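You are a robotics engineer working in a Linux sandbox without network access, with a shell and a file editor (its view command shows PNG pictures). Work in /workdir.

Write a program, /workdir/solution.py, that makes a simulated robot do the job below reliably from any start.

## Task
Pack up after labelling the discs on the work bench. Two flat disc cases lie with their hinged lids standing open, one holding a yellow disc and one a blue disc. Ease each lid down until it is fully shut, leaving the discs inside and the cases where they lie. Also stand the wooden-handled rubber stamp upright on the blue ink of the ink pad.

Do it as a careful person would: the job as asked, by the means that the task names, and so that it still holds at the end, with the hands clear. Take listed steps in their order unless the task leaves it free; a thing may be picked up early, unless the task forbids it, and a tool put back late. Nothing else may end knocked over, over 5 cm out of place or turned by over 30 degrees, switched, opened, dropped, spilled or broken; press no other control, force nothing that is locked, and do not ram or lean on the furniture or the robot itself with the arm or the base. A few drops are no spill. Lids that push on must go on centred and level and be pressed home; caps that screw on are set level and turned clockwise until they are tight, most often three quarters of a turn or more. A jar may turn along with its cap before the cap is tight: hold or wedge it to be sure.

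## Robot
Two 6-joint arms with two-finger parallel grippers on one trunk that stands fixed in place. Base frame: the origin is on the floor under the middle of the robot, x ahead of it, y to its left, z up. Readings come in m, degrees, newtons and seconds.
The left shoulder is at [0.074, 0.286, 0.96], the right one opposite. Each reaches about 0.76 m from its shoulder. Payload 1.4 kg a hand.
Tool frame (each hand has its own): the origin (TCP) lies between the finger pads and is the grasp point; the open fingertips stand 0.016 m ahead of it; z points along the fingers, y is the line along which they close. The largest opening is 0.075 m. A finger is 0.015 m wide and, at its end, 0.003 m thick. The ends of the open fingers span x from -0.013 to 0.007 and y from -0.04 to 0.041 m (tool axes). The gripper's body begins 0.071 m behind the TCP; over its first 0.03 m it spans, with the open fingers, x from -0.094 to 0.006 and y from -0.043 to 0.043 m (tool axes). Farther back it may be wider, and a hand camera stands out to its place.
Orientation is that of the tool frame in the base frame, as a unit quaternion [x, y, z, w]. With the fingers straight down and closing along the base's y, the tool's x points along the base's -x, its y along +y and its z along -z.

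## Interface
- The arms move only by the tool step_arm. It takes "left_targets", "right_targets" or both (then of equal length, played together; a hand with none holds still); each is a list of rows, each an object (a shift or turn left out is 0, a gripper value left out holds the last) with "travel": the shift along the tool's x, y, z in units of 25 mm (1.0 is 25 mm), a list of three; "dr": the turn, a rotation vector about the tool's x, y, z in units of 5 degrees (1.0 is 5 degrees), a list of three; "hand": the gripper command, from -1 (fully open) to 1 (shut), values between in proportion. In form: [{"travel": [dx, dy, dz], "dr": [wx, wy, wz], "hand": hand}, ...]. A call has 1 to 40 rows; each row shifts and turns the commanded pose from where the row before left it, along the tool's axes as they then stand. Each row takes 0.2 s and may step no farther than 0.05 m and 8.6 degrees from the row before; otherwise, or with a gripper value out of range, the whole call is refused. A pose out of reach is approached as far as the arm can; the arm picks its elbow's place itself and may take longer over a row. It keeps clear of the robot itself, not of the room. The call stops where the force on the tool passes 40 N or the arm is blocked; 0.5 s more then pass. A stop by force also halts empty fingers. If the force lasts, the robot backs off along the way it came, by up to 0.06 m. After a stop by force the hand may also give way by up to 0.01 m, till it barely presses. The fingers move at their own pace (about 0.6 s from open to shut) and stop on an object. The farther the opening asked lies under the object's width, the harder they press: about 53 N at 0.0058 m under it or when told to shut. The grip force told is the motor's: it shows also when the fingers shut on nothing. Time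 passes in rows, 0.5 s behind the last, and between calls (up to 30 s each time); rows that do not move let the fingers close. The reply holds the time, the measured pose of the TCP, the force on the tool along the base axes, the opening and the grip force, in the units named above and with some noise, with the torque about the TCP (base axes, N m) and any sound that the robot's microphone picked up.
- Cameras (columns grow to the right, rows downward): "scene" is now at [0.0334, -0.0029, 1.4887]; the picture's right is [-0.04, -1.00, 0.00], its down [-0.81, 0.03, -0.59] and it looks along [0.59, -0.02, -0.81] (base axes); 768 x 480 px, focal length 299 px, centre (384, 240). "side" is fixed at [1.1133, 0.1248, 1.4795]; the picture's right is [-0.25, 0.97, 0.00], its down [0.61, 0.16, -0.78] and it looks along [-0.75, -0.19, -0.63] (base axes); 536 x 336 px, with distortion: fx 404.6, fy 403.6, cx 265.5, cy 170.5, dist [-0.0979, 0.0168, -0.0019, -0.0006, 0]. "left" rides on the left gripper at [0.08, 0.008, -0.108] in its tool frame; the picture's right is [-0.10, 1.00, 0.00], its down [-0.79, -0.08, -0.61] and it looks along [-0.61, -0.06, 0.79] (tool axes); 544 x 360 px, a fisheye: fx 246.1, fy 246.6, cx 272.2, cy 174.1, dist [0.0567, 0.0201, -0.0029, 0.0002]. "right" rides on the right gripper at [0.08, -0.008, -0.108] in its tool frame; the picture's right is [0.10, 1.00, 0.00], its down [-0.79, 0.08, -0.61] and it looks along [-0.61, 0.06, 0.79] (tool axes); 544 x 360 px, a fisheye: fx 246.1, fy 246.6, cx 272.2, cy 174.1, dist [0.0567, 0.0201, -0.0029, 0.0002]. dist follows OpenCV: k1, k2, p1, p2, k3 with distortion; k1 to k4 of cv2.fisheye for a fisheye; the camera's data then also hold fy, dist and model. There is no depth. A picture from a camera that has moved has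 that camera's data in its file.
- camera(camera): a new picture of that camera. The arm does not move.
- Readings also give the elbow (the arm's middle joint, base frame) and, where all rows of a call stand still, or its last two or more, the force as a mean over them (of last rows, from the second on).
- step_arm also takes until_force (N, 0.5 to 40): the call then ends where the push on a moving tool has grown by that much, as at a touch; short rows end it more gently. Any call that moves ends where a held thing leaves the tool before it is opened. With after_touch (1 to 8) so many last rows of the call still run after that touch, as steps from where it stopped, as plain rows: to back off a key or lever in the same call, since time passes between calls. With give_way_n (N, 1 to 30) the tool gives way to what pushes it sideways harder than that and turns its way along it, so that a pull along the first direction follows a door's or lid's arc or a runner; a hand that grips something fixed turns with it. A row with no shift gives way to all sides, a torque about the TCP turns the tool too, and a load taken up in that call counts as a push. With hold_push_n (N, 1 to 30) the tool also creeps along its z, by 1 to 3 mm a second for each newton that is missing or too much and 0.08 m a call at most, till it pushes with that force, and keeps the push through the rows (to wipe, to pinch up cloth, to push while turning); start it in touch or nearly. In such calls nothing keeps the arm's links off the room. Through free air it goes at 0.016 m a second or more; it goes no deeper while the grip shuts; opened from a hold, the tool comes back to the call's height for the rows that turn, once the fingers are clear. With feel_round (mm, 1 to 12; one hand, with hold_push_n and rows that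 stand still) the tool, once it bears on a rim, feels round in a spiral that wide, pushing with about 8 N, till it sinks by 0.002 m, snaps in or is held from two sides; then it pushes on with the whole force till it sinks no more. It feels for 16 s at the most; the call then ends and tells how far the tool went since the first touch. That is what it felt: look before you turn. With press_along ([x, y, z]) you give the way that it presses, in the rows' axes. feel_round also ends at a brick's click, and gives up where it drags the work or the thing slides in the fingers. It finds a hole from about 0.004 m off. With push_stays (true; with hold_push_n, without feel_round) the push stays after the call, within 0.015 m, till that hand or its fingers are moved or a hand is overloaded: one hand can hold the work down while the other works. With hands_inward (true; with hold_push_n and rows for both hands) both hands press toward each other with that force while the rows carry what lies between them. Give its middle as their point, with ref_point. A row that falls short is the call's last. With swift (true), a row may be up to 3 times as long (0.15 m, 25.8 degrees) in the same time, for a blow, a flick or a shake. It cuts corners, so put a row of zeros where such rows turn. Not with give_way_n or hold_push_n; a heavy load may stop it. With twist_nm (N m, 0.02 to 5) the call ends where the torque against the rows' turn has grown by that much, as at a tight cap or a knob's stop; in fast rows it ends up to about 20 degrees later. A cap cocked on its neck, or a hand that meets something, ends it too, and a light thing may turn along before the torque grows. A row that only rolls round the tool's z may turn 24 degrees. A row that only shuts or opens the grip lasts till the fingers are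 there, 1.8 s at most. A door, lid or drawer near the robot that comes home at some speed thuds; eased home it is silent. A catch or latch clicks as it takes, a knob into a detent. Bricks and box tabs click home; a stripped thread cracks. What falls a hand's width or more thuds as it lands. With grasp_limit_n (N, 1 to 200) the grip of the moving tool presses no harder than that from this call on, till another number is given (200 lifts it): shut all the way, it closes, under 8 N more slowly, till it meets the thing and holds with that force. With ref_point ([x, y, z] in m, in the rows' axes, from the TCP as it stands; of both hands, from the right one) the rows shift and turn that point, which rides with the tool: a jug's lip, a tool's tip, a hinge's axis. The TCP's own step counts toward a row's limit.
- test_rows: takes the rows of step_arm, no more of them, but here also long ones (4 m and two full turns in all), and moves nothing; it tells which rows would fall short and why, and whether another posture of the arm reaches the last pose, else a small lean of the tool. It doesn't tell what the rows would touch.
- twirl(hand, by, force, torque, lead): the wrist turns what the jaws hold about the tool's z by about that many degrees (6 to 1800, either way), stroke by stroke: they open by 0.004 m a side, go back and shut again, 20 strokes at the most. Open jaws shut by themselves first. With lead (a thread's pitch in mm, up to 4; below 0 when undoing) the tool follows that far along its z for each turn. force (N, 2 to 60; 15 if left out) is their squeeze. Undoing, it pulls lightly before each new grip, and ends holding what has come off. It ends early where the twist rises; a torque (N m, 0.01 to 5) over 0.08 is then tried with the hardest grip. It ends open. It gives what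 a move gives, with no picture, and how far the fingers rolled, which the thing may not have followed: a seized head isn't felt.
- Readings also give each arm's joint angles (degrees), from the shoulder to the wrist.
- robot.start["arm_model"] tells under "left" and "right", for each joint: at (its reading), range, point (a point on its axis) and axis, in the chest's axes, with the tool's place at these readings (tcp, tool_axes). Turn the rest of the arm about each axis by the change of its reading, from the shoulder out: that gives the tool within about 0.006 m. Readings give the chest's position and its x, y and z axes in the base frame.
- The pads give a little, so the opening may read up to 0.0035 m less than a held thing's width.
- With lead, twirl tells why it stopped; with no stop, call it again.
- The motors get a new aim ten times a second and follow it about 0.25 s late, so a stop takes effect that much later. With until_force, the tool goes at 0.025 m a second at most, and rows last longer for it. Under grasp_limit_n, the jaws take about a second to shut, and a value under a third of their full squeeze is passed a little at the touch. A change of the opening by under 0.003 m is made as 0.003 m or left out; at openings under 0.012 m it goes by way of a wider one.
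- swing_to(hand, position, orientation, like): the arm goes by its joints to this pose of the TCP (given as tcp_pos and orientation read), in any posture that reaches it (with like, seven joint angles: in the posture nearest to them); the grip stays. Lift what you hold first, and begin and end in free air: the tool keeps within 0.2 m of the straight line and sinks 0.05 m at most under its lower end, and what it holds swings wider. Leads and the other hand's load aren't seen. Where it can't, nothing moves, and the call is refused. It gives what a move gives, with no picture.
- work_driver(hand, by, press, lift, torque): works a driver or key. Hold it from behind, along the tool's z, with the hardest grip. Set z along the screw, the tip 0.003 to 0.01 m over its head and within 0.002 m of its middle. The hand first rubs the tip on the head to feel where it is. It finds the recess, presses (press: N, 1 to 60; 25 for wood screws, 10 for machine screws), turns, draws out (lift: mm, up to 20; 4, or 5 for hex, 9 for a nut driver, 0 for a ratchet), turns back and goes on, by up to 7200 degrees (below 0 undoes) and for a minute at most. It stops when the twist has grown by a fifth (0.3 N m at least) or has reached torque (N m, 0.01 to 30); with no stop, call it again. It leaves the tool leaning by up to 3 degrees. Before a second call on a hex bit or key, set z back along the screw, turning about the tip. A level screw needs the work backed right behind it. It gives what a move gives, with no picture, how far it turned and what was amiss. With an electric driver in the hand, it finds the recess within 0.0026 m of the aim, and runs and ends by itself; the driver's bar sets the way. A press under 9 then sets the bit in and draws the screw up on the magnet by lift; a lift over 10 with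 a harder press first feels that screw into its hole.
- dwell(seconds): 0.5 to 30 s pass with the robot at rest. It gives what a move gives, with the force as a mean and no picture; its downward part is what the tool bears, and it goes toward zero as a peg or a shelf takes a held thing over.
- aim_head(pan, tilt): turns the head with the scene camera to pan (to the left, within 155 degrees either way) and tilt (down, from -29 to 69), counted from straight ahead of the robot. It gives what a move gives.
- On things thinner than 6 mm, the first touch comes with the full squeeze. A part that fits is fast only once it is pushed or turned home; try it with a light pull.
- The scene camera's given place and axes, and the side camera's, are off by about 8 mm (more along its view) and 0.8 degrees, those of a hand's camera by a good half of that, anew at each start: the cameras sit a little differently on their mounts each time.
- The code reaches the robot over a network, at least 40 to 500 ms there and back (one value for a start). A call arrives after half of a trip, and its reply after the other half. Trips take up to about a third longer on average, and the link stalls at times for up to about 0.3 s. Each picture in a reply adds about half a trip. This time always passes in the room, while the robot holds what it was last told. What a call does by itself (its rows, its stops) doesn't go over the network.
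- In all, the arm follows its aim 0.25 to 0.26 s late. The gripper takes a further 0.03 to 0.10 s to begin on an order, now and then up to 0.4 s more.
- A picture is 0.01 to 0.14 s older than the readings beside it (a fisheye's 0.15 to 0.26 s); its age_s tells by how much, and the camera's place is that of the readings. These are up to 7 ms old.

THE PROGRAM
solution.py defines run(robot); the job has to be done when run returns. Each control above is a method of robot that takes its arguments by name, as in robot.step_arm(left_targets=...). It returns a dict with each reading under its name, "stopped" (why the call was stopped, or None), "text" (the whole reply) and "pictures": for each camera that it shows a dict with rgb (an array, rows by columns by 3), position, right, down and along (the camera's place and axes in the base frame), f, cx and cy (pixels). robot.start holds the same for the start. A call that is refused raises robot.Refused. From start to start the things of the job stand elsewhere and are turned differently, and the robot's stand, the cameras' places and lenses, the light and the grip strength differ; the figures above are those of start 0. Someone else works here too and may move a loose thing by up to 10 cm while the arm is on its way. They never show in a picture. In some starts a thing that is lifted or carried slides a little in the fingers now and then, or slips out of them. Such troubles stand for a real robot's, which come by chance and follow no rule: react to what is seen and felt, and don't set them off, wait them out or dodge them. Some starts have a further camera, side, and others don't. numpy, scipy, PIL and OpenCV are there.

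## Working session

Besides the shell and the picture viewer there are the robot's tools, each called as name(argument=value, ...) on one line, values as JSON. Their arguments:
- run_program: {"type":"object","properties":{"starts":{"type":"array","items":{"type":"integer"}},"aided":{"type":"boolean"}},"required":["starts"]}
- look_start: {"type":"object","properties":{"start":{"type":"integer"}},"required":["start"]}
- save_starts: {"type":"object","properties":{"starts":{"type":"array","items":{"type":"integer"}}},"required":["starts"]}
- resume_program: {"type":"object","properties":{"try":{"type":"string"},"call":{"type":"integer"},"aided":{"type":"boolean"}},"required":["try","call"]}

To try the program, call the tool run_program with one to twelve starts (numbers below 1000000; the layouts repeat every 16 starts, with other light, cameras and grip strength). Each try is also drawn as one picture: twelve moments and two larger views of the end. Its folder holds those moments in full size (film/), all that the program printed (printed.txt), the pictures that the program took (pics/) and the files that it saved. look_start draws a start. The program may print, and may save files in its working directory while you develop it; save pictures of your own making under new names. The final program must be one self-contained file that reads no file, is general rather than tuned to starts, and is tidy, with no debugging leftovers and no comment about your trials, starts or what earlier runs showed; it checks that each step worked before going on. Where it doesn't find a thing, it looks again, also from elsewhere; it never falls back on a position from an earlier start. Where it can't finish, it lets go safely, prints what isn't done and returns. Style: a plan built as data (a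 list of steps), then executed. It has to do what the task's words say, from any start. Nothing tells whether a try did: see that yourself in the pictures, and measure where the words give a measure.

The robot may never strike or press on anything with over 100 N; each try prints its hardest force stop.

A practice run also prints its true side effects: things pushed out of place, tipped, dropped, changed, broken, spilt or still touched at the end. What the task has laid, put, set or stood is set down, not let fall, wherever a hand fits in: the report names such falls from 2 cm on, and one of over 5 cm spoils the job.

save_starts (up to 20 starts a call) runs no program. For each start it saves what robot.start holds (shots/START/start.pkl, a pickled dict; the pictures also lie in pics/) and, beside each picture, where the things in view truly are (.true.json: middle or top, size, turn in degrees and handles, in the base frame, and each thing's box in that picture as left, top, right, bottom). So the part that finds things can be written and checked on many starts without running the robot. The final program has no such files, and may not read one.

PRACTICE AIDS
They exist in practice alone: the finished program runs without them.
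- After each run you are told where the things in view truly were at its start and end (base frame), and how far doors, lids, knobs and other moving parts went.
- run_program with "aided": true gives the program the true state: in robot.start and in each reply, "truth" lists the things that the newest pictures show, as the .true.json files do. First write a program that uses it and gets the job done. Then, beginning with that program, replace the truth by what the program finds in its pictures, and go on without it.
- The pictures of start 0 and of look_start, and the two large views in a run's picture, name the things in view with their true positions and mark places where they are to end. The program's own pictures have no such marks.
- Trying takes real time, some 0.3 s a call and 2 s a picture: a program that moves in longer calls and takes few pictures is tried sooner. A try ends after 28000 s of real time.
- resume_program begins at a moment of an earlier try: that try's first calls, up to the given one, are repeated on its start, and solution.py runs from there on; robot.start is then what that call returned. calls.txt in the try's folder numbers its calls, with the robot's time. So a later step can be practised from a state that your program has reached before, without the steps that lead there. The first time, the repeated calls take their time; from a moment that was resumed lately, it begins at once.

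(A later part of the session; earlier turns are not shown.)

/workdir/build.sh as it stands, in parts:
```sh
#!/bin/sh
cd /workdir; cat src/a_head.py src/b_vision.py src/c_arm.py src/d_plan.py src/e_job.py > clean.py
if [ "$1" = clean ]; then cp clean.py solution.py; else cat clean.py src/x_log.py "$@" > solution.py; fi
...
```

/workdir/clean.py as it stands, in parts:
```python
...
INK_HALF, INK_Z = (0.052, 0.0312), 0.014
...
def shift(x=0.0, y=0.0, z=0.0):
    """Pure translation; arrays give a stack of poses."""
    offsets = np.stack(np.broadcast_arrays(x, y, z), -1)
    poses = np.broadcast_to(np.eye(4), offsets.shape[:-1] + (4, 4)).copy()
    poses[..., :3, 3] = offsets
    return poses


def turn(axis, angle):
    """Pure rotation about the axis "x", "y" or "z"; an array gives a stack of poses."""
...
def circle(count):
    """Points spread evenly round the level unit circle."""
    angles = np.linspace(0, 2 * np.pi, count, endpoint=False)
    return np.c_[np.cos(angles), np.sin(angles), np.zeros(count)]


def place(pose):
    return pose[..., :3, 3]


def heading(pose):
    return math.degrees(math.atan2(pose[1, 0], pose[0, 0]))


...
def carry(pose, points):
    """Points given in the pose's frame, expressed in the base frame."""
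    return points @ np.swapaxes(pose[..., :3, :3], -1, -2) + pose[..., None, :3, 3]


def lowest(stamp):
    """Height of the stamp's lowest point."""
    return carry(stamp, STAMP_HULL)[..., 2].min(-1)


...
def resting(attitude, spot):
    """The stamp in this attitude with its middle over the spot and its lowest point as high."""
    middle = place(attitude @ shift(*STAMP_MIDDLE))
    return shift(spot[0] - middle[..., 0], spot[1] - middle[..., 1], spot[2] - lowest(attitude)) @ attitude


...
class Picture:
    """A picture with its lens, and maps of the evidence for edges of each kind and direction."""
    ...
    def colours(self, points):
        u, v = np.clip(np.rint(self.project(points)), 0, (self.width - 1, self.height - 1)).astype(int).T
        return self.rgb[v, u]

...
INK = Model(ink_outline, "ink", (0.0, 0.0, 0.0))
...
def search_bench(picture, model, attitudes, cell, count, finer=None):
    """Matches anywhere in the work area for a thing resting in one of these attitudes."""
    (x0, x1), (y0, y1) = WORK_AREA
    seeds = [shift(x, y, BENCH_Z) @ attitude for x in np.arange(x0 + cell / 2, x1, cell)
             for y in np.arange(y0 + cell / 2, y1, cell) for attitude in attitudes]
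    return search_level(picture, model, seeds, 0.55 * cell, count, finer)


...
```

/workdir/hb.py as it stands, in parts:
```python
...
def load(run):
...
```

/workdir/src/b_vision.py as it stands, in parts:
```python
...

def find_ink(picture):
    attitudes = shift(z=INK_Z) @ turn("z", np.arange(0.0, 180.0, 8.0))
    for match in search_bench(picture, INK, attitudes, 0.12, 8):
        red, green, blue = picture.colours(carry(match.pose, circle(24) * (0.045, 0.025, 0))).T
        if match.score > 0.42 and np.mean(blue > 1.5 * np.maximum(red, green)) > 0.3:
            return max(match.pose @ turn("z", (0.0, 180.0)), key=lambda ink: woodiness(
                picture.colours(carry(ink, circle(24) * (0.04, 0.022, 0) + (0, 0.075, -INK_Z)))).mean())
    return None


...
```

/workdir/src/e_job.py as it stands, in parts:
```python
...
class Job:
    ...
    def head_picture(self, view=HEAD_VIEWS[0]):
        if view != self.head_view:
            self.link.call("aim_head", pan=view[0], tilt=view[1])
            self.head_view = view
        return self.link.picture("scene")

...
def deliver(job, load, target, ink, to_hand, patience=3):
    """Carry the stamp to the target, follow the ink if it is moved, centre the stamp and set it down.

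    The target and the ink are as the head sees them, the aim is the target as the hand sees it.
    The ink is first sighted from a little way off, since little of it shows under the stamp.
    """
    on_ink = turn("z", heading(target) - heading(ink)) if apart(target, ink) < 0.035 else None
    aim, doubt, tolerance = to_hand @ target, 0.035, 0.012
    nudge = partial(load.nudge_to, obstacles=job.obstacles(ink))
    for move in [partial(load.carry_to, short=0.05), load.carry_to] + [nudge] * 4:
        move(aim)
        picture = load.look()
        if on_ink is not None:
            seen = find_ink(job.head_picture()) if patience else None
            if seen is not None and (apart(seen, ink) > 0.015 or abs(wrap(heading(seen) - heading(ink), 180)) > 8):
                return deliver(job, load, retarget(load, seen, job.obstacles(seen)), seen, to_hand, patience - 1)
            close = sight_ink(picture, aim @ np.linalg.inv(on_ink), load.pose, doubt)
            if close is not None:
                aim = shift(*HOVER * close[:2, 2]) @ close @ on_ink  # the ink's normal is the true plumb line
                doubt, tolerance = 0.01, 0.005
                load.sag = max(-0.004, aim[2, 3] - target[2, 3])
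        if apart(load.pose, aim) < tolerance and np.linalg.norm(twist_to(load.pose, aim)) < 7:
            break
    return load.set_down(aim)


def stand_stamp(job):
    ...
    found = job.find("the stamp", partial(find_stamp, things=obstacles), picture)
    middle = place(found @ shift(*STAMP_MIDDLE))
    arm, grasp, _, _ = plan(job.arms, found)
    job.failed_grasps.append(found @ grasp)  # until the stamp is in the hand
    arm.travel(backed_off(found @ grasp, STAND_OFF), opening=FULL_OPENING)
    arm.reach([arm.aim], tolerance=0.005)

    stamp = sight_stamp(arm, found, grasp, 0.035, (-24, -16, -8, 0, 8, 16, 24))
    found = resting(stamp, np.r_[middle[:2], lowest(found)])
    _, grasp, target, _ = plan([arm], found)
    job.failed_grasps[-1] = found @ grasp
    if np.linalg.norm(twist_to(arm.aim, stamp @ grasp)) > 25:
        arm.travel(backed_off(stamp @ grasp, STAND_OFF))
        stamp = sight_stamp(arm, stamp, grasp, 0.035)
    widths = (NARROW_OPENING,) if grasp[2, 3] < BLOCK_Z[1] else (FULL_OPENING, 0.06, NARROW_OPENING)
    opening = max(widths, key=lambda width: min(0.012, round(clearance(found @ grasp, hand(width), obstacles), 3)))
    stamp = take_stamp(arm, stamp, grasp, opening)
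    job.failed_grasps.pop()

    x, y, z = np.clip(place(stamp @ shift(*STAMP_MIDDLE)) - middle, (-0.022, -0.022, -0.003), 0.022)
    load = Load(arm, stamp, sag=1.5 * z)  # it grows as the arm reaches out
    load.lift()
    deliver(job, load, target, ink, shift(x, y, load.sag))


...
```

```bash
cd /workdir && for r in 031_start96 029_start77 020_start52; do echo == $r; sed -n '9,200p' runs/$r/rep.txt | cut -c1-170 | head -50; done
```

```text
== 031_start96
   65 #27 find_ink (635 -200 774 h174 l0)  [1.0s]
   65 #27   stamp_matches 1.66 (327 -60 760 h12 l0) next 0.52
   65 #27 find_stamp (327 -60 760 h12 l0)  [2.3s]
   65 #27 plan_stamp_move right cost 0.0 tilt 45 -> (635 -200 774 h-6 l0)  [0.4s]
   75 #31 search_near 0.60 (326 -40 758 h12 l3) plain d [-0.3 16.5 -2. ] [0.5s]
   75 #31 plan_stamp_move right cost 0.0 tilt 45 -> (635 -200 774 h-6 l0)  [0.3s]
   79 #36 search_near 0.58 (327 -48 757 h12 l0) plain d [-0.2 -0.7  0.8] [0.2s]
   84 #42 search_near 0.60 (328 -49 758 h13 l1) plain d [ 0.8 -1.7  0.9] [0.2s]
   89 #48 search_near 0.60 (329 -49 758 h12 l0) plain d [0.3 0.7 0.5] [0.3s]
   91 #52 search_near 0.61 (328 -48 759 h12 l0) plain d [-1.   1.   0.4] [0.2s]
   95 #53 take_stamp (328 -48 759 h12 l0) droop [-3.4 -0.6  0. ] gap 0.0290 kit [-2.5  2.5 -3.6] [1.6s]
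   98 #57 search_near 0.56 (326 -48 795 h12 l1) plain d [ 0.8 -1.8 -0.1] [0.3s]
   98 #57 look  gap 0.0290 kit [-2.3  1.  -3.4] pose (327 -48 794 h12 l1) [0.3s]
  109 #62 search_near 0.54 (606 -199 797 h-8 l4) plain d [-3.3 -1.6 -0.9] [0.3s]
  109 #62 look  gap 0.0290 kit [-1.7  0.5 -3.2] pose (605 -199 797 h-6 l0) [0.4s]
  109 #63 find_ink (639 -170 774 h173 l0)  [0.8s]
  109 #63 retarget (639 -170 774 h-7 l0)  [0.0s]
  112 #66 search_near 0.54 (601 -169 790 h-7 l1) plain d [-1.3 -0.5  1.2] [0.3s]
  112 #66 look  gap 0.0290 kit [-1.8  0.6 -4.4] pose (601 -169 790 h-7 l0) [0.3s]
  112 #67 find_ink None  [0.7s]
  112 #68 search_near 0.56 (644 -191 774 h174 l1) ink d [  4.7 -33.    1.4] [0.2s]
  116 #71 search_near 0.54 (646 -190 798 h-6 l1) plain d [-1.4 -0.4  0.5] [0.3s]
  116 #71 look  gap 0.0290 kit [-1.4  0.6 -5. ] pose (646 -190 797 h-6 l1) [0.3s]
  116 #72 find_ink (636 -200 774 h174 l0)  [0.7s]
  116 #72 retarget (636 -200 774 h-6 l0)  [0.0s]
  120 #76 search_near 0.55 (599 -199 792 h-6 l2) plain d [-0.5 -0.3  0.7] [0.3s]
  120 #76 look  gap 0.0290 kit [-1.5  0.5 -5.7] pose (598 -199 792 h-6 l2) [0.3s]
  120 #77 find_ink None  [0.7s]
  120 #78 search_near 0.41 (649 -193 772 h174 l1) ink d [12.6 -5.6 -0.6] [0.2s]
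  125 #82 search_near 0.55 (639 -183 798 h-7 l4) plain d [ 0.1 -0.2  0.1] [0.3s]
  125 #82 look  gap 0.0290 kit [-1.9  0.6 -5.8] pose (638 -184 798 h-6 l3) [0.4s]
  125 #83 find_ink (636 -200 774 h174 l0)  [0.7s]
  125 #84 search_near 0.48 (647 -190 771 h174 l0) ink d [10.9 -3.  -0.9] [0.2s]
  128 #87 search_near 0.56 (644 -189 792 h-7 l2) plain d [-0.7 -0.2 -0.4] [0.3s]
  128 #87 look  gap 0.0290 kit [-1.4  0.7 -5.7] pose (645 -189 792 h-6 l1) [0.4s]
  128 #88 find_ink (636 -200 774 h174 l0)  [0.7s]
  128 #89 search_near 0.48 (647 -191 772 h174 l0) ink d [-0.7 -0.3  1.2] [0.2s]
  137 #97 touch_down True [10.6 48.6] lag [2.5 0.1 9.1] [0.0s]
  147 #101 find_ink (637 -200 774 h174 l0)  [0.8s]
  147 #101 find_stamp_on_ink (-1 -4 3 h-2 l0)  [0.5s]
  147 #104 find_ink (637 -200 774 h174 l0)  [0.8s]
  147 #104 find_stamp_on_ink (-1 -4 3 h-2 l0)  [0.5s]
== 029_start77
   73 #27 find_ink (630 -29 774 h-72 l0)  [1.1s]
   73 #27   stamp_matches 1.39 (363 -65 760 h9 l0) next 0.51
   73 #27 find_stamp (363 -65 760 h9 l0)  [3.2s]
   73 #27 plan_stamp_move right cost 0.0 tilt 48 -> (630 -29 774 h-72 l0)  [0.5s]
   88 #31 search_near 0.59 (365 -53 754 h14 l3) plain d [-0.4 12.7 -6.4] [0.6s]
   88 #31 plan_stamp_move right cost 0.0 tilt 48 -> (630 -29 774 h-72 l0)  [0.3s]
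   93 #37 search_near 0.60 (361 -53 756 h14 l1) plain d [ 1.9 -0.6  0.6] [0.3s]
   97 #41 search_near 0.62 (363 -49 757 h13 l3) plain d [ 1.  -0.7  0.5] [0.2s]
  102 #47 search_near 0.58 (362 -51 758 h13 l1) plain d [0.5 2.  1.8] [0.3s]
  103 #50 search_near 0.57 (362 -51 758 h13 l1) plain d [-0.2 -0.4 -0.2] [0.3s]
  107 #51 take_stamp (362 -51 758 h13 l0) droop [-2.4  2.2  0. ] gap 0.0296 kit [-2.7  0.9 -2.5] [2.0s]
  110 #55 search_near 0.58 (361 -51 791 h14 l1) plain d [ 0.6  0.7 -0.3] [0.5s]
  110 #55 look  gap 0.0296 kit [-2.9  0.1 -2. ] pose (361 -51 791 h14 l1) [0.5s]
  119 #59 search_near 0.55 (597 -29 797 h-71 l4) plain d [0.1 0.2 0.4] [0.4s]
  119 #59 look  gap 0.0296 kit [-3.3  0.2 -2.1] pose (597 -29 797 h-71 l4) [0.4s]
  119 #60 find_ink None  [1.0s]
  119 #61 search_near 0.54 (640 -22 774 h-72 l3) ink d [10.6 -6.8  4.2] [0.3s]
  124 #64 search_near 0.61 (626 -25 798 h-78 l15) plain d [ 4.6  2.  -0.1] [0.4s]
  124 #64 look  gap 0.0296 kit [-6.5  0.8  1.8] pose (626 -25 798 h-78 l15) [0.4s]
  124 #65 find_ink (630 -30 774 h-74 l0)  [1.0s]
  124 #66 search_near 0.60 (642 -25 775 h-73 l4) ink d [ 1.8 -2.4  0.1] [0.2s]
  128 #69 search_near 0.62 (649 -19 782 h-68 l14) plain d [-4.5 -2.5 -1.1] [0.3s]
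  128 #69 look  gap 0.0292 kit [-3.3  0.1 -2.3] pose (649 -19 782 h-68 l14) [0.3s]
  128 #70 find_ink (631 -30 774 h-74 l0)  [0.8s]
  128 #71 search_near 0.60 (647 -21 778 h-73 l4) ink d [5.2 3.3 3.1] [0.1s]
  131 #74 search_near 0.61 (649 -24 805 h-75 l12) plain d [ 6.7  2.4 -0.5] [0.3s]
  131 #74 look  gap 0.0292 kit [-7.3  0.5  3.5] pose (649 -24 805 h-75 l12) [0.3s]
  131 #75 find_ink (628 -31 774 h-76 l0)  [0.7s]
  131 #76 search_near 0.64 (641 -22 774 h-73 l4) ink d [-6.1 -0.8 -3.3] [0.2s]
  135 #79 search_near 0.58 (637 -27 783 h-80 l7) plain d [ 0.5  0.7 -0.2] [0.3s]
  135 #79 look  gap 0.0292 kit [-7.5  1.   4.3] pose (637 -27 783 h-80 l7) [0.4s]
  135 #80 find_ink (631 -30 774 h-74 l0)  [0.7s]
  135 #81 search_near 0.60 (645 -19 777 h-73 l4) ink d [3.6 3.1 2.7] [0.2s]
  138 #84 search_near 0.61 (634 -19 792 h-77 l5) plain d [-3.6 -2.3 -0.1] [0.3s]
  138 #84 look  gap 0.0292 kit [-5.5  0.5  0.5] pose (634 -19 792 h-77 l5) [0.3s]
  138 #85 find_ink (631 -29 774 h-73 l0)  [0.7s]
  138 #86 search_near 0.64 (645 -22 778 h-74 l4) ink d [ 0.5 -3.2  0.9] [0.2s]
  150 #97 touch_down True [ 5.2 43.2] lag [ 1.   2.1 10.1] [0.0s]
  160 #101 find_ink (632 -28 774 h-72 l0)  [0.7s]
  160 #101 find_stamp_on_ink (-11 16 3 h10 l0)  [0.5s]
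  160 #102 find_ink (633 -28 774 h-72 l0)  [0.7s]
  160 #102   stamp_matches 1.66 (658 -14 760 h116 l0) next 0.50
  160 #102 find_stamp (645 -14 775 h116 l0)  [8.7s]
  160 #102 plan_stamp_move right cost 0.1 tilt 54 -> (633 -28 774 h108 l0)  [0.2s]
  178 #106 search_near 0.63 (655 -9 779 h118 l2) plain d [9.  6.8 3.8] [0.4s]
  178 #106 plan_stamp_move right cost 0.1 tilt 54 -> (633 -28 774 h108 l0)  [0.1s]
  183 #112 search_near 0.63 (652 -5 779 h118 l1) plain d [-1.3 -0.5  0.6] [0.2s]
  188 #117 search_near 0.61 (657 -4 776 h116 l1) plain d [ 5.4  1.7 -1.9] [0.2s]
  191 #121 search_near 0.68 (646 -8 779 h122 l11) plain d [2.1 0.7 2.1] [0.2s]
  195 #122 take_stamp (656 -5 778 h122 l1) droop [ 4.5 -7.9  0. ] gap 0.0289 kit [-5.3  1.4 -4.8] [1.2s]
== 020_start52
   61 #26 find_ink (674 -40 774 h-98 l0)  [0.6s]
   61 #26   stamp_matches 1.36 (339 83 760 h165 l0) next 0.84
   61 #26 find_stamp (339 83 760 h165 l0)  [1.8s]
   61 #26 plan_stamp_move right cost 0.2 tilt 57 -> (674 -40 774 h82 l0)  [0.2s]
   74 #30 search_near 0.64 (349 103 772 h174 l7) plain d [ 3.9 16.2 11.2] [0.4s]
   74 #30 plan_stamp_move right cost 0.2 tilt 57 -> (674 -40 774 h82 l0)  [0.1s]
   77 #34 search_near 0.63 (337 98 767 h174 l1) plain d [-0.1  1.8 -0.7] [0.2s]
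   80 #38 search_near 0.59 (337 101 768 h174 l2) plain d [0.1 1.1 0.7] [0.2s]
   84 #43 search_near 0.56 (336 100 770 h174 l1) plain d [-1.6  2.6  3.1] [0.2s]
   88 #48 search_near 0.56 (336 102 770 h174 l2) plain d [ 0.3 -1.  -0.6] [0.2s]
   91 #49 take_stamp (337 100 770 h174 l1) droop [-6.3  4.9  0. ] gap 0.0292 kit [-1.4  0.5 -4. ] [1.2s]
   94 #53 search_near 0.54 (338 101 795 h175 l1) plain d [ 1.2  0.1 -0.4] [0.3s]
   94 #53 look  gap 0.0292 kit [-0.9 -0.7 -4. ] pose (338 101 795 h175 l1) [0.3s]
  106 #58 search_near 0.58 (635 -45 800 h82 l12) plain d [0.4 1.1 0.1] [0.3s]
  106 #58 look  gap 0.0292 kit [-1.4  0.3 -3.5] pose (635 -45 800 h82 l12) [0.3s]
  106 #59 find_ink None  [0.7s]
  106 #60 search_near 0.33 (695 -38 790 h-97 l4) ink d [ 22.7 -15.8  15.6] [0.2s]
  110 #63 search_near 0.56 (671 -27 793 h81 l2) plain d [-0.4 -0.4 -0.7] [0.3s]
  110 #63 look  gap 0.0292 kit [-0.6 -0.1 -3.6] pose (671 -27 793 h81 l2) [0.3s]
  110 #64 find_ink None  [0.7s]
  110 #65 search_near 0.46 (705 -31 797 h-100 l5) ink d [32.7 -8.8 23.3] [0.1s]
  113 #68 search_near 0.55 (704 -29 803 h81 l2) plain d [-1.6 -0.4 -0.4] [0.3s]
  113 #68 look  gap 0.0292 kit [ 0.6 -0.1 -4.8] pose (704 -29 803 h81 l2) [0.3s]
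  113 #69 find_ink None  [0.6s]
  113 #70 search_near 0.32 (710 -29 807 h-100 l7) ink d [ 5.3  1.7 10.1] [0.1s]
  122 #77 touch_down True [ 3.  36.8] lag [ 0.9  2.8 12.6] [0.0s]
  132 #81 find_ink None  [0.7s]
  134 #83 find_ink (713 -35 774 h-101 l0)  [0.6s]
  134 #83 find_stamp_on_ink (-0 -23 -0 h177 l0)  [0.3s]
  137 #85 find_ink None  [0.7s]
  137 #86 find_ink None  [0.8s]
  140 #88 find_ink (714 -36 774 h-103 l0)  [0.6s]
  140 #88   stamp_matches 1.34 (705 -30 760 h77 l0) next 0.49
  140 #88 find_stamp (691 -29 775 h77 l0)  [1.7s]
  140 #88 plan_stamp_move right cost 1.6 tilt 66 -> (714 -36 774 h77 l0)  [0.1s]
  150 #92 search_near 0.61 (710 -18 801 h80 l3) plain d [17.4  9.8 25.5] [0.4s]
  150 #92 plan_stamp_move right cost 1.6 tilt 66 -> (714 -36 774 h77 l0)  [0.1s]
  153 #96 search_near 0.60 (709 -26 796 h81 l1) plain d [ 0.5 -6.3 -0.3] [0.2s]
  156 #99 search_near 0.61 (706 -27 795 h81 l0) plain d [-0.3  1.  -0.5] [0.2s]
  160 #104 search_near 0.64 (702 -24 794 h78 l4) plain d [-1.2  4.  -0.9] [0.2s]
  163 #109 search_near 0.65 (706 -22 794 h79 l1) plain d [-1.   0.4  0.8] [0.2s]
  167 #110 take_stamp (705 -22 794 h79 l0) droop [-1.   0.2  0. ] gap 0.0296 kit [-3.7  0.4 -3.5] [1.4s]
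  168 #113 search_near 0.59 (706 -21 795 h80 l1) plain d [ 0.7 -0.2  0.1] [0.2s]
  168 #113 look  gap 0.0296 kit [-4.  0. -3.] pose (706 -21 795 h80 l1) [0.3s]
  170 #116 search_near 0.58 (688 -39 796 h78 l1) plain d [-0.1 -0.9  0.2] [0.4s]
  170 #116 look  gap 0.0296 kit [-4.1 -0.8 -3.5] pose (688 -39 796 h78 l1) [0.4s]
  172 #118 find_ink None  [0.7s]
  172 #119 search_near 0.33 (702 -45 800 h-102 l4) ink d [-25.8 -16.6  25.8] [0.2s]
  176 #123 search_near 0.59 (729 -28 797 h78 l0) plain d [-0.1  0.7  0.1] [0.3s]
  176 #123 look  gap 0.0296 kit [-4.3 -0.1 -3.3] pose (729 -28 797 h78 l0) [0.3s]
```

```bash
cd /workdir && cat > i4.py <<'E'
import sys,glob,pickle,os,json
sys.path.insert(0,'/workdir')
from clean import *
from multiprocessing import Pool
cv2.setNumThreads(1)
def one(a):
    d,p,kind=a
    P=Picture(p)
    m=search_bench(P, INK, shift(z=INK_Z) @ turn("z", np.arange(0.0, 180.0, 8.0)), 0.12, 8)
    res=[]
    for match in m:
        r,g,b=P.colours(carry(match.pose, circle(24) * (0.045, 0.025, 0))).T
        res.append((match.score,np.mean(b>1.5*np.maximum(r,g)),*place(match.pose)[:2],heading(match.pose)))
    return d,kind,np.array(res)
items=[]
for d in sorted(glob.glob('runs/02[89]_*')+glob.glob('runs/03[01]_*')):
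    log=pickle.load(open(d+'/log.pkl','rb')); rd={}; first=True
    for i,(n,k,r) in enumerate(log):
        if n=='note': continue
        rd.update(r)
        if n=='camera' and k['camera']=='scene':
            hold=any(0.02<rd[s+'_finger_gap']<0.04 for s in('left','right'))
            if first or hold: items.append((d+'#%d'%i,r['pictures']['scene'],'first' if first else 'hold'))
            first=False
with Pool(2) as pool: R=pool.map(one,items)
pickle.dump(R,open('i4.pkl','wb'))
E
time OMP_NUM_THREADS=1 python3 i4.py; python3 - <<'E'
import pickle,numpy as np
np.set_printoptions(precision=2,suppress=True,linewidth=200)
R=pickle.load(open('/workdir/i4.pkl','rb'))
ref={d.split('#')[0]:r[0] for d,k,r in R if k=='first'}
rows=[]
for d,k,r in R:
    if k!='hold': continue
    f=ref[d.split('#')[0]]
    g=r[(r[:,1]>0.3)]
    if len(g): 
        x=g[0]; rows.append((x[0],x[1],1000*np.linalg.norm(x[2:4]-f[2:4]),abs((x[4]-f[4]+90)%180-90),d))
print(len(rows),sum(k=='hold' for d,k,r in R))
for x in sorted(rows):
    if x[0]>0.36 and (x[2]>7 or x[3]>4): print('%.2f %.2f %.0f mm %.0f deg %s'%x)
ok=np.array([x[:2] for x in rows if x[2]<7 and x[0]>0.42]); print(len(ok),np.percentile(ok,[0,10,25,50,75],axis=0))
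E
```

```text
158 166
0.40 0.46 14 mm 1 deg runs/028_start62#585
0.41 0.46 31 mm 3 deg runs/031_start96#77
0.42 0.46 4 mm 4 deg runs/030_start82#119
0.43 0.54 30 mm 2 deg runs/031_start96#63
0.45 0.50 2 mm 4 deg runs/029_start78#58
0.52 0.58 13 mm 2 deg runs/028_start62#534
0.53 0.79 4 mm 7 deg runs/029_start77#158
0.53 0.62 9 mm 0 deg runs/028_start62#441
0.55 0.67 10 mm 2 deg runs/028_start62#487
0.55 0.42 7 mm 0 deg runs/028_start62#434
0.55 0.71 15 mm 2 deg runs/028_start62#592
0.55 0.71 13 mm 2 deg runs/028_start62#540
0.55 0.71 18 mm 3 deg runs/028_start62#646
0.62 0.42 10 mm 1 deg runs/028_start62#480
115 [[0.42 0.33]
 [0.47 0.5 ]
 [0.5  0.58]
 [0.55 0.67]
 [0.57 0.71]]
real	1m17.814s
user	2m25.558s
sys	0m6.119s
```

```bash
cd /workdir && python3 - <<'E'
p='src/b_vision.py'; s=open(p).read()
assert s.count('def find_ink(picture):')==1
s=s.replace('def find_ink(picture):','def find_ink(picture, least=0.42):').replace('if match.score > 0.42 and np.mean(blue','if match.score > least and np.mean(blue')
open(p,'w').write(s)
p='src/e_job.py'; s=open(p).read()
old='seen = find_ink(job.head_picture()) if patience else None'
assert old in s
s=s.replace(old,'seen = find_ink(job.head_picture(), least=0.48) if patience else None')
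old='''    found = resting(stamp, np.r_[middle[:2], lowest(found)])
    _, grasp, target, _ = plan([arm], found)
'''
new='''    found = resting(stamp, np.r_[middle[:2], lowest(found)])
    farther = np.clip(stamp[0, 3] - found[0, 3], 0.0, 0.022)  # than the head sees it, and so is the ink
    _, grasp, target, _ = plan([arm], found, ink=shift(x=farther) @ ink)
'''
assert old in s
s=s.replace(old,new)
old='deliver(job, load, target, ink, shift(x, y, load.sag))'
assert old in s
s=s.replace(old,'deliver(job, load, shift(x=-farther) @ target, ink, shift(x, y, load.sag))')
open(p,'w').write(s)
E
./build.sh; python3 lint.py
```

```text
1396 solution.py
long []
trailing []
unused ['_', '__init__']
```

run_program(starts=[98,96,322,338,326,342,324,325,329,331,332,333])

```text
start 98: the program ran to its end; ended at 139 s after 69 calls; force stops 0; side effects: none; picture: runs/032_start98/film.png
truly, at the start (base frame, m): mix disc case lid middle [0.55, -0.297, 0.833], turned to 100.0 degrees (shut 0.0, open 170.0); backup disc case lid middle [0.55, 0.053, 0.833], turned to 100.0 degrees (shut 0.0, open 170.0); rubber stamp middle [0.342, -0.016, 0.799], turned -82.0 degrees; ink pad top [0.716, -0.055, 0.774], turned -25.0 degrees; backup disc middle [0.55, 0.13, 0.765], turned -180.0 degrees; backup disc case middle [0.55, 0.122, 0.764], turned -180.0 degrees
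truly, at the end (base frame, m): mix disc case lid middle [0.55, -0.221, 0.77], turned to -0.0 degrees (shut 0.0, open 170.0); backup disc case lid middle [0.55, 0.129, 0.77], turned to -0.0 degrees (shut 0.0, open 170.0); rubber stamp middle [0.714, -0.052, 0.813], turned 160.0 degrees; ink pad top [0.716, -0.055, 0.774], turned -25.0 degrees
truly, parts that move: mix disc case lid turns from 0 (shut) to 170 (open) degrees: 100 at the start, -0 to 100 on the way, -0 at the end; backup disc case lid turns from 0 (shut) to 170 (open) degrees: 100 at the start, -0 to 100 on the way, -0 at the end; desk fan vanes turns from 0 (shut) to 180 (open) degrees: -0 at the start, -0 to -0 on the way, -0 at the end; desk fan speed dial turns from 0 (shut) to 120 (open) degrees: 0 at the start, 0 to 0 on the way, 0 at the end; kitchen scale tare button slides from 0 (shut) to 2 (open) mm: -0 at the start, -0 to -0 on the way, -0 at the end; spray bottle trigger turns from 0 (shut) to 20 (open) degrees: -0 at the start, -0 to -0 on the way, -0 at the end
Both cases are shut and the stamp stands on the ink.

start 96: the program ran to its end; ended at 132 s after 72 calls; force stops 0; side effects: none; picture: runs/032_start96/film.png
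truly, at the start (base frame, m): mix disc case lid middle [0.5, -0.297, 0.833], turned to 100.0 degrees (shut 0.0, open 170.0); backup disc case lid middle [0.5, 0.053, 0.833], turned to 100.0 degrees (shut 0.0, open 170.0); rubber stamp middle [0.33, -0.05, 0.799], turned 13.0 degrees; ink pad top [0.643, -0.19, 0.774], turned -6.0 degrees; backup disc middle [0.5, 0.13, 0.765], turned -180.0 degrees; backup disc case middle [0.5, 0.122, 0.764], turned -180.0 degrees; mix disc case middle [0.5, -0.228, 0.764], turned -180.0 degrees; mix disc middle [0.5, -0.22, 0.765], turned -180.0 degrees
truly, at the end (base frame, m): mix disc case lid middle [0.5, -0.222, 0.77], turned to -0.0 degrees (shut 0.0, open 170.0); backup disc case lid middle [0.5, 0.128, 0.77], turned to -0.0 degrees (shut 0.0, open 170.0); rubber stamp middle [0.652, -0.191, 0.813], turned -6.0 degrees; ink pad top [0.647, -0.19, 0.774], turned -6.0 degrees; mix disc case middle [0.5, -0.228, 0.764], turned 180.0 degrees; track sheet middle [0.58, 0.39, 0.76], turned -86.0 degrees; mix disc middle [0.5, -0.22, 0.765], turned 180.0 degrees
truly, parts that move: mix disc case lid turns from 0 (shut) to 170 (open) degrees: 100 at the start, -0 to 100 on the way, -0 at the end; backup disc case lid turns from 0 (shut) to 170 (open) degrees: 100 at the start, -0 to 100 on the way, -0 at the end; desk fan vanes turns from 0 (shut) to 180 (open) degrees: -0 at the start, -0 to -0 on the way, -0 at the end; desk fan speed dial turns from 0 (shut) to 120 (open) degrees: 0 at the start, 0 to 0 on the way, 0 at the end; spray bottle trigger turns from 0 (shut) to 20 (open) degrees: -0 at the start, -0 to -0 on the way, -0 at the end; kitchen scale tare button slides from 0 (shut) to 2 (open) mm: -0 at the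 start, -0 to -0 on the way, -0 at the end
Both cases are shut and the stamp stands on the ink.

start 322: the program ran to its end; ended at 137 s after 71 calls; force stops 0; side effects: none; picture: runs/032_start322/film.png
truly, at the start (base frame, m): mix disc case lid middle [0.55, -0.297, 0.833], turned to 100.0 degrees (shut 0.0, open 170.0); backup disc case lid middle [0.55, 0.053, 0.833], turned to 100.0 degrees (shut 0.0, open 170.0); rubber stamp middle [0.342, -0.016, 0.799], turned -82.0 degrees; ink pad top [0.716, -0.055, 0.774], turned -25.0 degrees; backup disc case middle [0.55, 0.122, 0.764], turned -180.0 degrees; backup disc middle [0.55, 0.13, 0.765], turned -180.0 degrees
truly, at the end (base frame, m): mix disc case lid middle [0.55, -0.221, 0.77], turned to -0.0 degrees (shut 0.0, open 170.0); backup disc case lid middle [0.55, 0.129, 0.77], turned to -0.0 degrees (shut 0.0, open 170.0); rubber stamp middle [0.714, -0.054, 0.813], turned 167.0 degrees; ink pad top [0.716, -0.054, 0.774], turned -25.0 degrees
truly, parts that move: mix disc case lid turns from 0 (shut) to 170 (open) degrees: 100 at the start, -0 to 100 on the way, -0 at the end; backup disc case lid turns from 0 (shut) to 170 (open) degrees: 100 at the start, -0 to 100 on the way, -0 at the end; desk fan vanes turns from 0 (shut) to 180 (open) degrees: -0 at the start, -0 to -0 on the way, -0 at the end; desk fan speed dial turns from 0 (shut) to 120 (open) degrees: 0 at the start, 0 to 0 on the way, 0 at the end; kitchen scale tare button slides from 0 (shut) to 2 (open) mm: -0 at the start, -0 to -0 on the way, -0 at the end; spray bottle trigger turns from 0 (shut) to 20 (open) degrees: -0 at the start, -0 to -0 on the way, -0 at the end
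Both cases are shut and the stamp stands on the ink.

start 338: the program ran to its end; ended at 146 s after 69 calls; force stops 0; side effects: none; picture: runs/032_start338/film.png
truly, at the start (base frame, m): mix disc case lid middle [0.55, -0.297, 0.833], turned to 100.0 degrees (shut 0.0, open 170.0); backup disc case lid middle [0.55, 0.053, 0.833], turned to 100.0 degrees (shut 0.0, open 170.0); rubber stamp middle [0.342, -0.016, 0.799], turned -82.0 degrees; ink pad top [0.716, -0.055, 0.774], turned -25.0 degrees; backup disc middle [0.55, 0.13, 0.765], turned -180.0 degrees; backup disc case middle [0.55, 0.122, 0.764], turned -180.0 degrees
truly, at the end (base frame, m): mix disc case lid middle [0.55, -0.221, 0.77], turned to -0.0 degrees (shut 0.0, open 170.0); backup disc case lid middle [0.55, 0.128, 0.77], turned to -0.0 degrees (shut 0.0, open 170.0); rubber stamp middle [0.715, -0.055, 0.813], turned 162.0 degrees; ink pad top [0.718, -0.054, 0.774], turned -25.0 degrees
truly, parts that move: mix disc case lid turns from 0 (shut) to 170 (open) degrees: 100 at the start, -0 to 100 on the way, -0 at the end; backup disc case lid turns from 0 (shut) to 170 (open) degrees: 100 at the start, -0 to 100 on the way, -0 at the end; desk fan vanes turns from 0 (shut) to 180 (open) degrees: -0 at the start, -0 to -0 on the way, -0 at the end; desk fan speed dial turns from 0 (shut) to 120 (open) degrees: 0 at the start, 0 to 0 on the way, 0 at the end; kitchen scale tare button slides from 0 (shut) to 2 (open) mm: -0 at the start, -0 to -0 on the way, -0 at the end; spray bottle trigger turns from 0 (shut) to 20 (open) degrees: -0 at the start, -0 to -0 on the way, -0 at the end
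Both cases are shut and the stamp stands on the ink.

start 326: the program ran to its end; ended at 150 s after 64 calls; force stops 0; side effects: none; picture: runs/032_start326/film.png
truly, at the start (base frame, m): mix disc case lid middle [0.55, -0.297, 0.833], turned to 100.0 degrees (shut 0.0, open 170.0); backup disc case lid middle [0.55, 0.053, 0.833], turned to 100.0 degrees (shut 0.0, open 170.0); rubber stamp middle [0.394, -0.119, 0.799], turned 149.0 degrees; ink pad top [0.729, -0.066, 0.774], turned 19.0 degrees; backup disc middle [0.55, 0.13, 0.765], turned -180.0 degrees; backup disc case middle [0.55, 0.122, 0.764], turned -180.0 degrees
truly, at the end (base frame, m): mix disc case lid middle [0.55, -0.221, 0.77], turned to -0.0 degrees (shut 0.0, open 170.0); backup disc case lid middle [0.55, 0.128, 0.77], turned to -0.0 degrees (shut 0.0, open 170.0); rubber stamp middle [0.732, -0.067, 0.813], turned -160.0 degrees; ink pad top [0.73, -0.066, 0.774], turned 20.0 degrees; mix disc case middle [0.55, -0.228, 0.764], turned 180.0 degrees
truly, parts that move: mix disc case lid turns from 0 (shut) to 170 (open) degrees: 100 at the start, -0 to 100 on the way, -0 at the end; backup disc case lid turns from 0 (shut) to 170 (open) degrees: 100 at the start, -0 to 100 on the way, -0 at the end; desk fan vanes turns from 0 (shut) to 180 (open) degrees: -0 at the start, -0 to -0 on the way, -0 at the end; desk fan speed dial turns from 0 (shut) to 120 (open) degrees: 0 at the start, 0 to 0 on the way, 0 at the end; kitchen scale tare button slides from 0 (shut) to 2 (open) mm: -0 at the start, -0 to -0 on the way, -0 at the end; spray bottle trigger turns from 0 (shut) to 20 (open) degrees: -0 at the start, -0 to -0 on the way, -0 at the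 end
Both cases are shut and the stamp stands on the ink.

start 342: the program ran to its end; ended at 124 s after 64 calls; force stops 0; side effects: none; picture: runs/032_start342/film.png
truly, at the start (base frame, m): mix disc case lid middle [0.55, -0.297, 0.833], turned to 100.0 degrees (shut 0.0, open 170.0); backup disc case lid middle [0.55, 0.053, 0.833], turned to 100.0 degrees (shut 0.0, open 170.0); rubber stamp middle [0.394, -0.119, 0.799], turned 149.0 degrees; ink pad top [0.729, -0.066, 0.774], turned 19.0 degrees; backup disc case middle [0.55, 0.122, 0.764], turned -180.0 degrees; backup disc middle [0.55, 0.13, 0.765], turned -180.0 degrees
truly, at the end (base frame, m): mix disc case lid middle [0.55, -0.221, 0.77], turned to -0.0 degrees (shut 0.0, open 170.0); backup disc case lid middle [0.55, 0.128, 0.77], turned to -0.0 degrees (shut 0.0, open 170.0); rubber stamp middle [0.735, -0.064, 0.813], turned -160.0 degrees; ink pad top [0.729, -0.066, 0.774], turned 19.0 degrees
truly, parts that move: mix disc case lid turns from 0 (shut) to 170 (open) degrees: 100 at the start, -0 to 100 on the way, -0 at the end; backup disc case lid turns from 0 (shut) to 170 (open) degrees: 100 at the start, -0 to 100 on the way, -0 at the end; desk fan vanes turns from 0 (shut) to 180 (open) degrees: -0 at the start, -0 to -0 on the way, -0 at the end; desk fan speed dial turns from 0 (shut) to 120 (open) degrees: 0 at the start, 0 to 0 on the way, 0 at the end; kitchen scale tare button slides from 0 (shut) to 2 (open) mm: -0 at the start, -0 to -0 on the way, -0 at the end; spray bottle trigger turns from 0 (shut) to 20 (open) degrees: -0 at the start, -0 to -0 on the way, -0 at the end
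Both cases are shut and the stamp stands on the ink.

start 324: the program ran to its end; ended at 190 s after 90 calls; force stops 0; side effects: none; picture: runs/032_start324/film.png
truly, at the start (base frame, m): mix disc case lid middle [0.5, -0.297, 0.833], turned to 100.0 degrees (shut 0.0, open 170.0); backup disc case lid middle [0.5, 0.053, 0.833], turned to 100.0 degrees (shut 0.0, open 170.0); rubber stamp middle [0.345, 0.082, 0.799], turned 171.0 degrees; ink pad top [0.69, -0.042, 0.774], turned 82.0 degrees; backup disc case middle [0.5, 0.122, 0.764], turned -180.0 degrees; backup disc middle [0.5, 0.13, 0.765], turned -180.0 degrees; mix disc case middle [0.5, -0.228, 0.764], turned -180.0 degrees; mix disc middle [0.5, -0.22, 0.765], turned -180.0 degrees
truly, at the end (base frame, m): mix disc case lid middle [0.5, -0.222, 0.77], turned to -0.0 degrees (shut 0.0, open 170.0); backup disc case lid middle [0.5, 0.128, 0.77], turned to -0.0 degrees (shut 0.0, open 170.0); rubber stamp middle [0.691, -0.039, 0.813], turned 80.0 degrees; ink pad top [0.691, -0.041, 0.774], turned 82.0 degrees; mix disc case middle [0.5, -0.228, 0.764], turned 180.0 degrees; mix disc middle [0.5, -0.22, 0.765], turned 180.0 degrees; track sheet middle [0.58, 0.39, 0.76], turned -86.0 degrees
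truly, parts that move: mix disc case lid turns from 0 (shut) to 170 (open) degrees: 100 at the start, -0 to 100 on the way, -0 at the end; backup disc case lid turns from 0 (shut) to 170 (open) degrees: 100 at the start, -0 to 100 on the way, -0 at the end; desk fan vanes turns from 0 (shut) to 180 (open) degrees: -0 at the start, -0 to -0 on the way, -0 at the end; desk fan speed dial turns from 0 (shut) to 120 (open) degrees: 0 at the start, 0 to 0 on the way, 0 at the end; kitchen scale tare button slides from 0 (shut) to 2 (open) mm: -0 at the start, -0 to -0 on the way, -0 at the end; spray bottle trigger turns from 0 (shut) to 20 (open) degrees: -0 at the start, -0 to -0 on the way, -0 at the end
Setback: the right arm was stopped: stopped in row 3 (right hand): the held thing left the tool; the commanded pose is now the measured one
Both cases are shut and the stamp stands on the ink.

start 325: the program ran to its end; ended at 136 s after 68 calls; force stops 0; side effects: none; picture: runs/032_start325/film.png
truly, at the start (base frame, m): mix disc case lid middle [0.55, -0.247, 0.833], turned to 100.0 degrees (shut 0.0, open 170.0); backup disc case lid middle [0.55, 0.103, 0.833], turned to 100.0 degrees (shut 0.0, open 170.0); rubber stamp middle [0.404, 0.052, 0.799], turned 41.0 degrees; ink pad top [0.694, -0.079, 0.774], turned -144.0 degrees; backup disc case middle [0.55, 0.172, 0.764], turned -180.0 degrees; backup disc middle [0.55, 0.18, 0.765], turned -180.0 degrees
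truly, at the end (base frame, m): mix disc case lid middle [0.55, -0.171, 0.77], turned to -0.0 degrees (shut 0.0, open 170.0); backup disc case lid middle [0.55, 0.178, 0.77], turned to -0.0 degrees (shut 0.0, open 170.0); rubber stamp middle [0.694, -0.079, 0.813], turned 35.0 degrees; ink pad top [0.694, -0.078, 0.774], turned -144.0 degrees
truly, parts that move: mix disc case lid turns from 0 (shut) to 170 (open) degrees: 100 at the start, -0 to 100 on the way, -0 at the end; backup disc case lid turns from 0 (shut) to 170 (open) degrees: 100 at the start, -0 to 100 on the way, -0 at the end; desk fan vanes turns from 0 (shut) to 180 (open) degrees: -0 at the start, -0 to -0 on the way, -0 at the end; desk fan speed dial turns from 0 (shut) to 120 (open) degrees: 0 at the start, 0 to 0 on the way, 0 at the end; spray bottle trigger turns from 0 (shut) to 20 (open) degrees: -0 at the start, -0 to -0 on the way, -0 at the end; kitchen scale tare button slides from 0 (shut) to 2 (open) mm: -0 at the start, -0 to -0 on the way, -0 at the end
Both cases are shut and the stamp stands on the ink.

start 329: the program ran to its end; ended at 143 s after 70 calls; force stops 0; side effects: none; picture: runs/032_start329/film.png
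truly, at the start (base frame, m): mix disc case lid middle [0.5, -0.297, 0.833], turned to 100.0 degrees (shut 0.0, open 170.0); backup disc case lid middle [0.5, 0.053, 0.833], turned to 100.0 degrees (shut 0.0, open 170.0); rubber stamp middle [0.394, 0.007, 0.799], turned 120.0 degrees; ink pad top [0.683, -0.052, 0.774], turned 73.0 degrees; backup disc middle [0.5, 0.13, 0.765], turned -180.0 degrees; backup disc case middle [0.5, 0.122, 0.764], turned -180.0 degrees; mix disc case middle [0.5, -0.228, 0.764], turned -180.0 degrees; mix disc middle [0.5, -0.22, 0.765], turned -180.0 degrees; track sheet middle [0.58, 0.39, 0.76], turned -86.0 degrees
truly, at the end (base frame, m): mix disc case lid middle [0.5, -0.221, 0.77], turned to -0.0 degrees (shut 0.0, open 170.0); backup disc case lid middle [0.5, 0.128, 0.77], turned to -0.0 degrees (shut 0.0, open 170.0); rubber stamp middle [0.687, -0.051, 0.813], turned 73.0 degrees; ink pad top [0.685, -0.051, 0.774], turned 73.0 degrees; mix disc case middle [0.5, -0.228, 0.764], turned 180.0 degrees; track sheet middle [0.58, 0.39, 0.76], turned -86.0 degrees; mix disc middle [0.5, -0.22, 0.765], turned 180.0 degrees
truly, parts that move: mix disc case lid turns from 0 (shut) to 170 (open) degrees: 100 at the start, -0 to 100 on the way, -0 at the end; backup disc case lid turns from 0 (shut) to 170 (open) degrees: 100 at the start, -0 to 100 on the way, -0 at the end; desk fan vanes turns from 0 (shut) to 180 (open) degrees: -0 at the start, -0 to -0 on the way, -0 at the end; desk fan speed dial turns from 0 (shut) to 120 (open) degrees: 0 at the start, 0 to 0 on the way, 0 at the end; kitchen scale tare button slides from 0 (shut) to 2 (open) mm: -0 at the start, -0 to -0 on the way, -0 at the end; spray bottle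 trigger turns from 0 (shut) to 20 (open) degrees: -0 at the start, -0 to -0 on the way, -0 at the end
Both cases are shut and the stamp stands on the ink.

start 331: the program ran to its end; ended at 142 s after 73 calls; force stops 0; side effects: none; picture: runs/032_start331/film.png
truly, at the start (base frame, m): mix disc case lid middle [0.5, -0.247, 0.833], turned to 100.0 degrees (shut 0.0, open 170.0); backup disc case lid middle [0.5, 0.103, 0.833], turned to 100.0 degrees (shut 0.0, open 170.0); rubber stamp middle [0.284, -0.008, 0.799], turned -99.0 degrees; ink pad top [0.66, -0.081, 0.774], turned -48.0 degrees; backup disc case middle [0.5, 0.172, 0.764], turned -180.0 degrees; backup disc middle [0.5, 0.18, 0.765], turned -180.0 degrees; mix disc middle [0.5, -0.17, 0.765], turned -180.0 degrees; mix disc case middle [0.5, -0.178, 0.764], turned -180.0 degrees
truly, at the end (base frame, m): mix disc case lid middle [0.5, -0.172, 0.77], turned to -0.0 degrees (shut 0.0, open 170.0); backup disc case lid middle [0.5, 0.179, 0.77], turned to -0.0 degrees (shut 0.0, open 170.0); rubber stamp middle [0.658, -0.081, 0.813], turned 133.0 degrees; ink pad top [0.661, -0.081, 0.774], turned -48.0 degrees; track sheet middle [0.58, 0.44, 0.76], turned -86.0 degrees; mix disc case middle [0.5, -0.178, 0.764], turned 180.0 degrees
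truly, parts that move: mix disc case lid turns from 0 (shut) to 170 (open) degrees: 100 at the start, -0 to 100 on the way, -0 at the end; backup disc case lid turns from 0 (shut) to 170 (open) degrees: 100 at the start, -0 to 100 on the way, -0 at the end; desk fan vanes turns from 0 (shut) to 180 (open) degrees: -0 at the start, -0 to -0 on the way, -0 at the end; desk fan speed dial turns from 0 (shut) to 120 (open) degrees: 0 at the start, 0 to 0 on the way, 0 at the end; kitchen scale tare button slides from 0 (shut) to 2 (open) mm: -0 at the start, -0 to -0 on the way, -0 at the end; spray bottle trigger turns from 0 (shut) to 20 (open) degrees: -0 at the start, -0 to -0 on the way, -0 at the end
Both cases are shut and the stamp stands on the ink.

start 332: the program ran to its end; ended at 127 s after 67 calls; force stops 0; side effects: none; picture: runs/032_start332/film.png
truly, at the start (base frame, m): mix disc case lid middle [0.5, -0.247, 0.833], turned to 100.0 degrees (shut 0.0, open 170.0); backup disc case lid middle [0.5, 0.103, 0.833], turned to 100.0 degrees (shut 0.0, open 170.0); rubber stamp middle [0.417, 0.052, 0.799], turned 86.0 degrees; ink pad top [0.687, 0.027, 0.774], turned 31.0 degrees; backup disc case middle [0.5, 0.172, 0.764], turned -180.0 degrees; backup disc middle [0.5, 0.18, 0.765], turned -180.0 degrees; mix disc middle [0.5, -0.17, 0.765], turned -180.0 degrees; mix disc case middle [0.5, -0.178, 0.764], turned -180.0 degrees
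truly, at the end (base frame, m): mix disc case lid middle [0.5, -0.172, 0.77], turned to -0.0 degrees (shut 0.0, open 170.0); backup disc case lid middle [0.5, 0.179, 0.77], turned to -0.0 degrees (shut 0.0, open 170.0); rubber stamp middle [0.687, 0.03, 0.813], turned 30.0 degrees; ink pad top [0.688, 0.026, 0.774], turned 31.0 degrees; track sheet middle [0.58, 0.44, 0.76], turned -86.0 degrees
truly, parts that move: mix disc case lid turns from 0 (shut) to 170 (open) degrees: 100 at the start, -0 to 100 on the way, -0 at the end; backup disc case lid turns from 0 (shut) to 170 (open) degrees: 100 at the start, -0 to 100 on the way, -0 at the end; desk fan vanes turns from 0 (shut) to 180 (open) degrees: -0 at the start, -0 to -0 on the way, -0 at the end; desk fan speed dial turns from 0 (shut) to 120 (open) degrees: 0 at the start, 0 to 0 on the way, 0 at the end; spray bottle trigger turns from 0 (shut) to 20 (open) degrees: -0 at the start, -0 to -0 on the way, -0 at the end; kitchen scale tare button slides from 0 (shut) to 2 (open) mm: -0 at the start, -0 to -0 on the way, -0 at the end
Both cases are shut and the stamp stands on the ink.

start 333: the program ran to its end; ended at 146 s after 75 calls; force stops 0; side effects: none; picture: runs/032_start333/film.png
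truly, at the start (base frame, m): mix disc case lid middle [0.55, -0.297, 0.833], turned to 100.0 degrees (shut 0.0, open 170.0); backup disc case lid middle [0.55, 0.053, 0.833], turned to 100.0 degrees (shut 0.0, open 170.0); rubber stamp middle [0.363, -0.058, 0.799], turned -168.0 degrees; ink pad top [0.637, -0.025, 0.774], turned 106.0 degrees; backup disc case middle [0.55, 0.122, 0.764], turned -180.0 degrees; backup disc middle [0.55, 0.13, 0.765], turned -180.0 degrees; ink pad middle [0.602, -0.035, 0.768], turned 106.0 degrees
truly, at the end (base frame, m): mix disc case lid middle [0.55, -0.221, 0.77], turned to -0.0 degrees (shut 0.0, open 170.0); backup disc case lid middle [0.55, 0.128, 0.77], turned to -0.0 degrees (shut 0.0, open 170.0); rubber stamp middle [0.644, -0.022, 0.813], turned 107.0 degrees; ink pad top [0.639, -0.023, 0.774], turned 105.0 degrees
truly, parts that move: mix disc case lid turns from 0 (shut) to 170 (open) degrees: 100 at the start, -0 to 100 on the way, -0 at the end; backup disc case lid turns from 0 (shut) to 170 (open) degrees: 100 at the start, -0 to 100 on the way, -0 at the end; desk fan vanes turns from 0 (shut) to 180 (open) degrees: -0 at the start, -0 to -0 on the way, -0 at the end; desk fan speed dial turns from 0 (shut) to 120 (open) degrees: 0 at the start, 0 to 0 on the way, 0 at the end; kitchen scale tare button slides from 0 (shut) to 2 (open) mm: -0 at the start, -0 to -0 on the way, -0 at the end; spray bottle trigger turns from 0 (shut) to 20 (open) degrees: -0 at the start, -0 to -0 on the way, -0 at the end
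Both cases are shut and the stamp stands on the ink.
```

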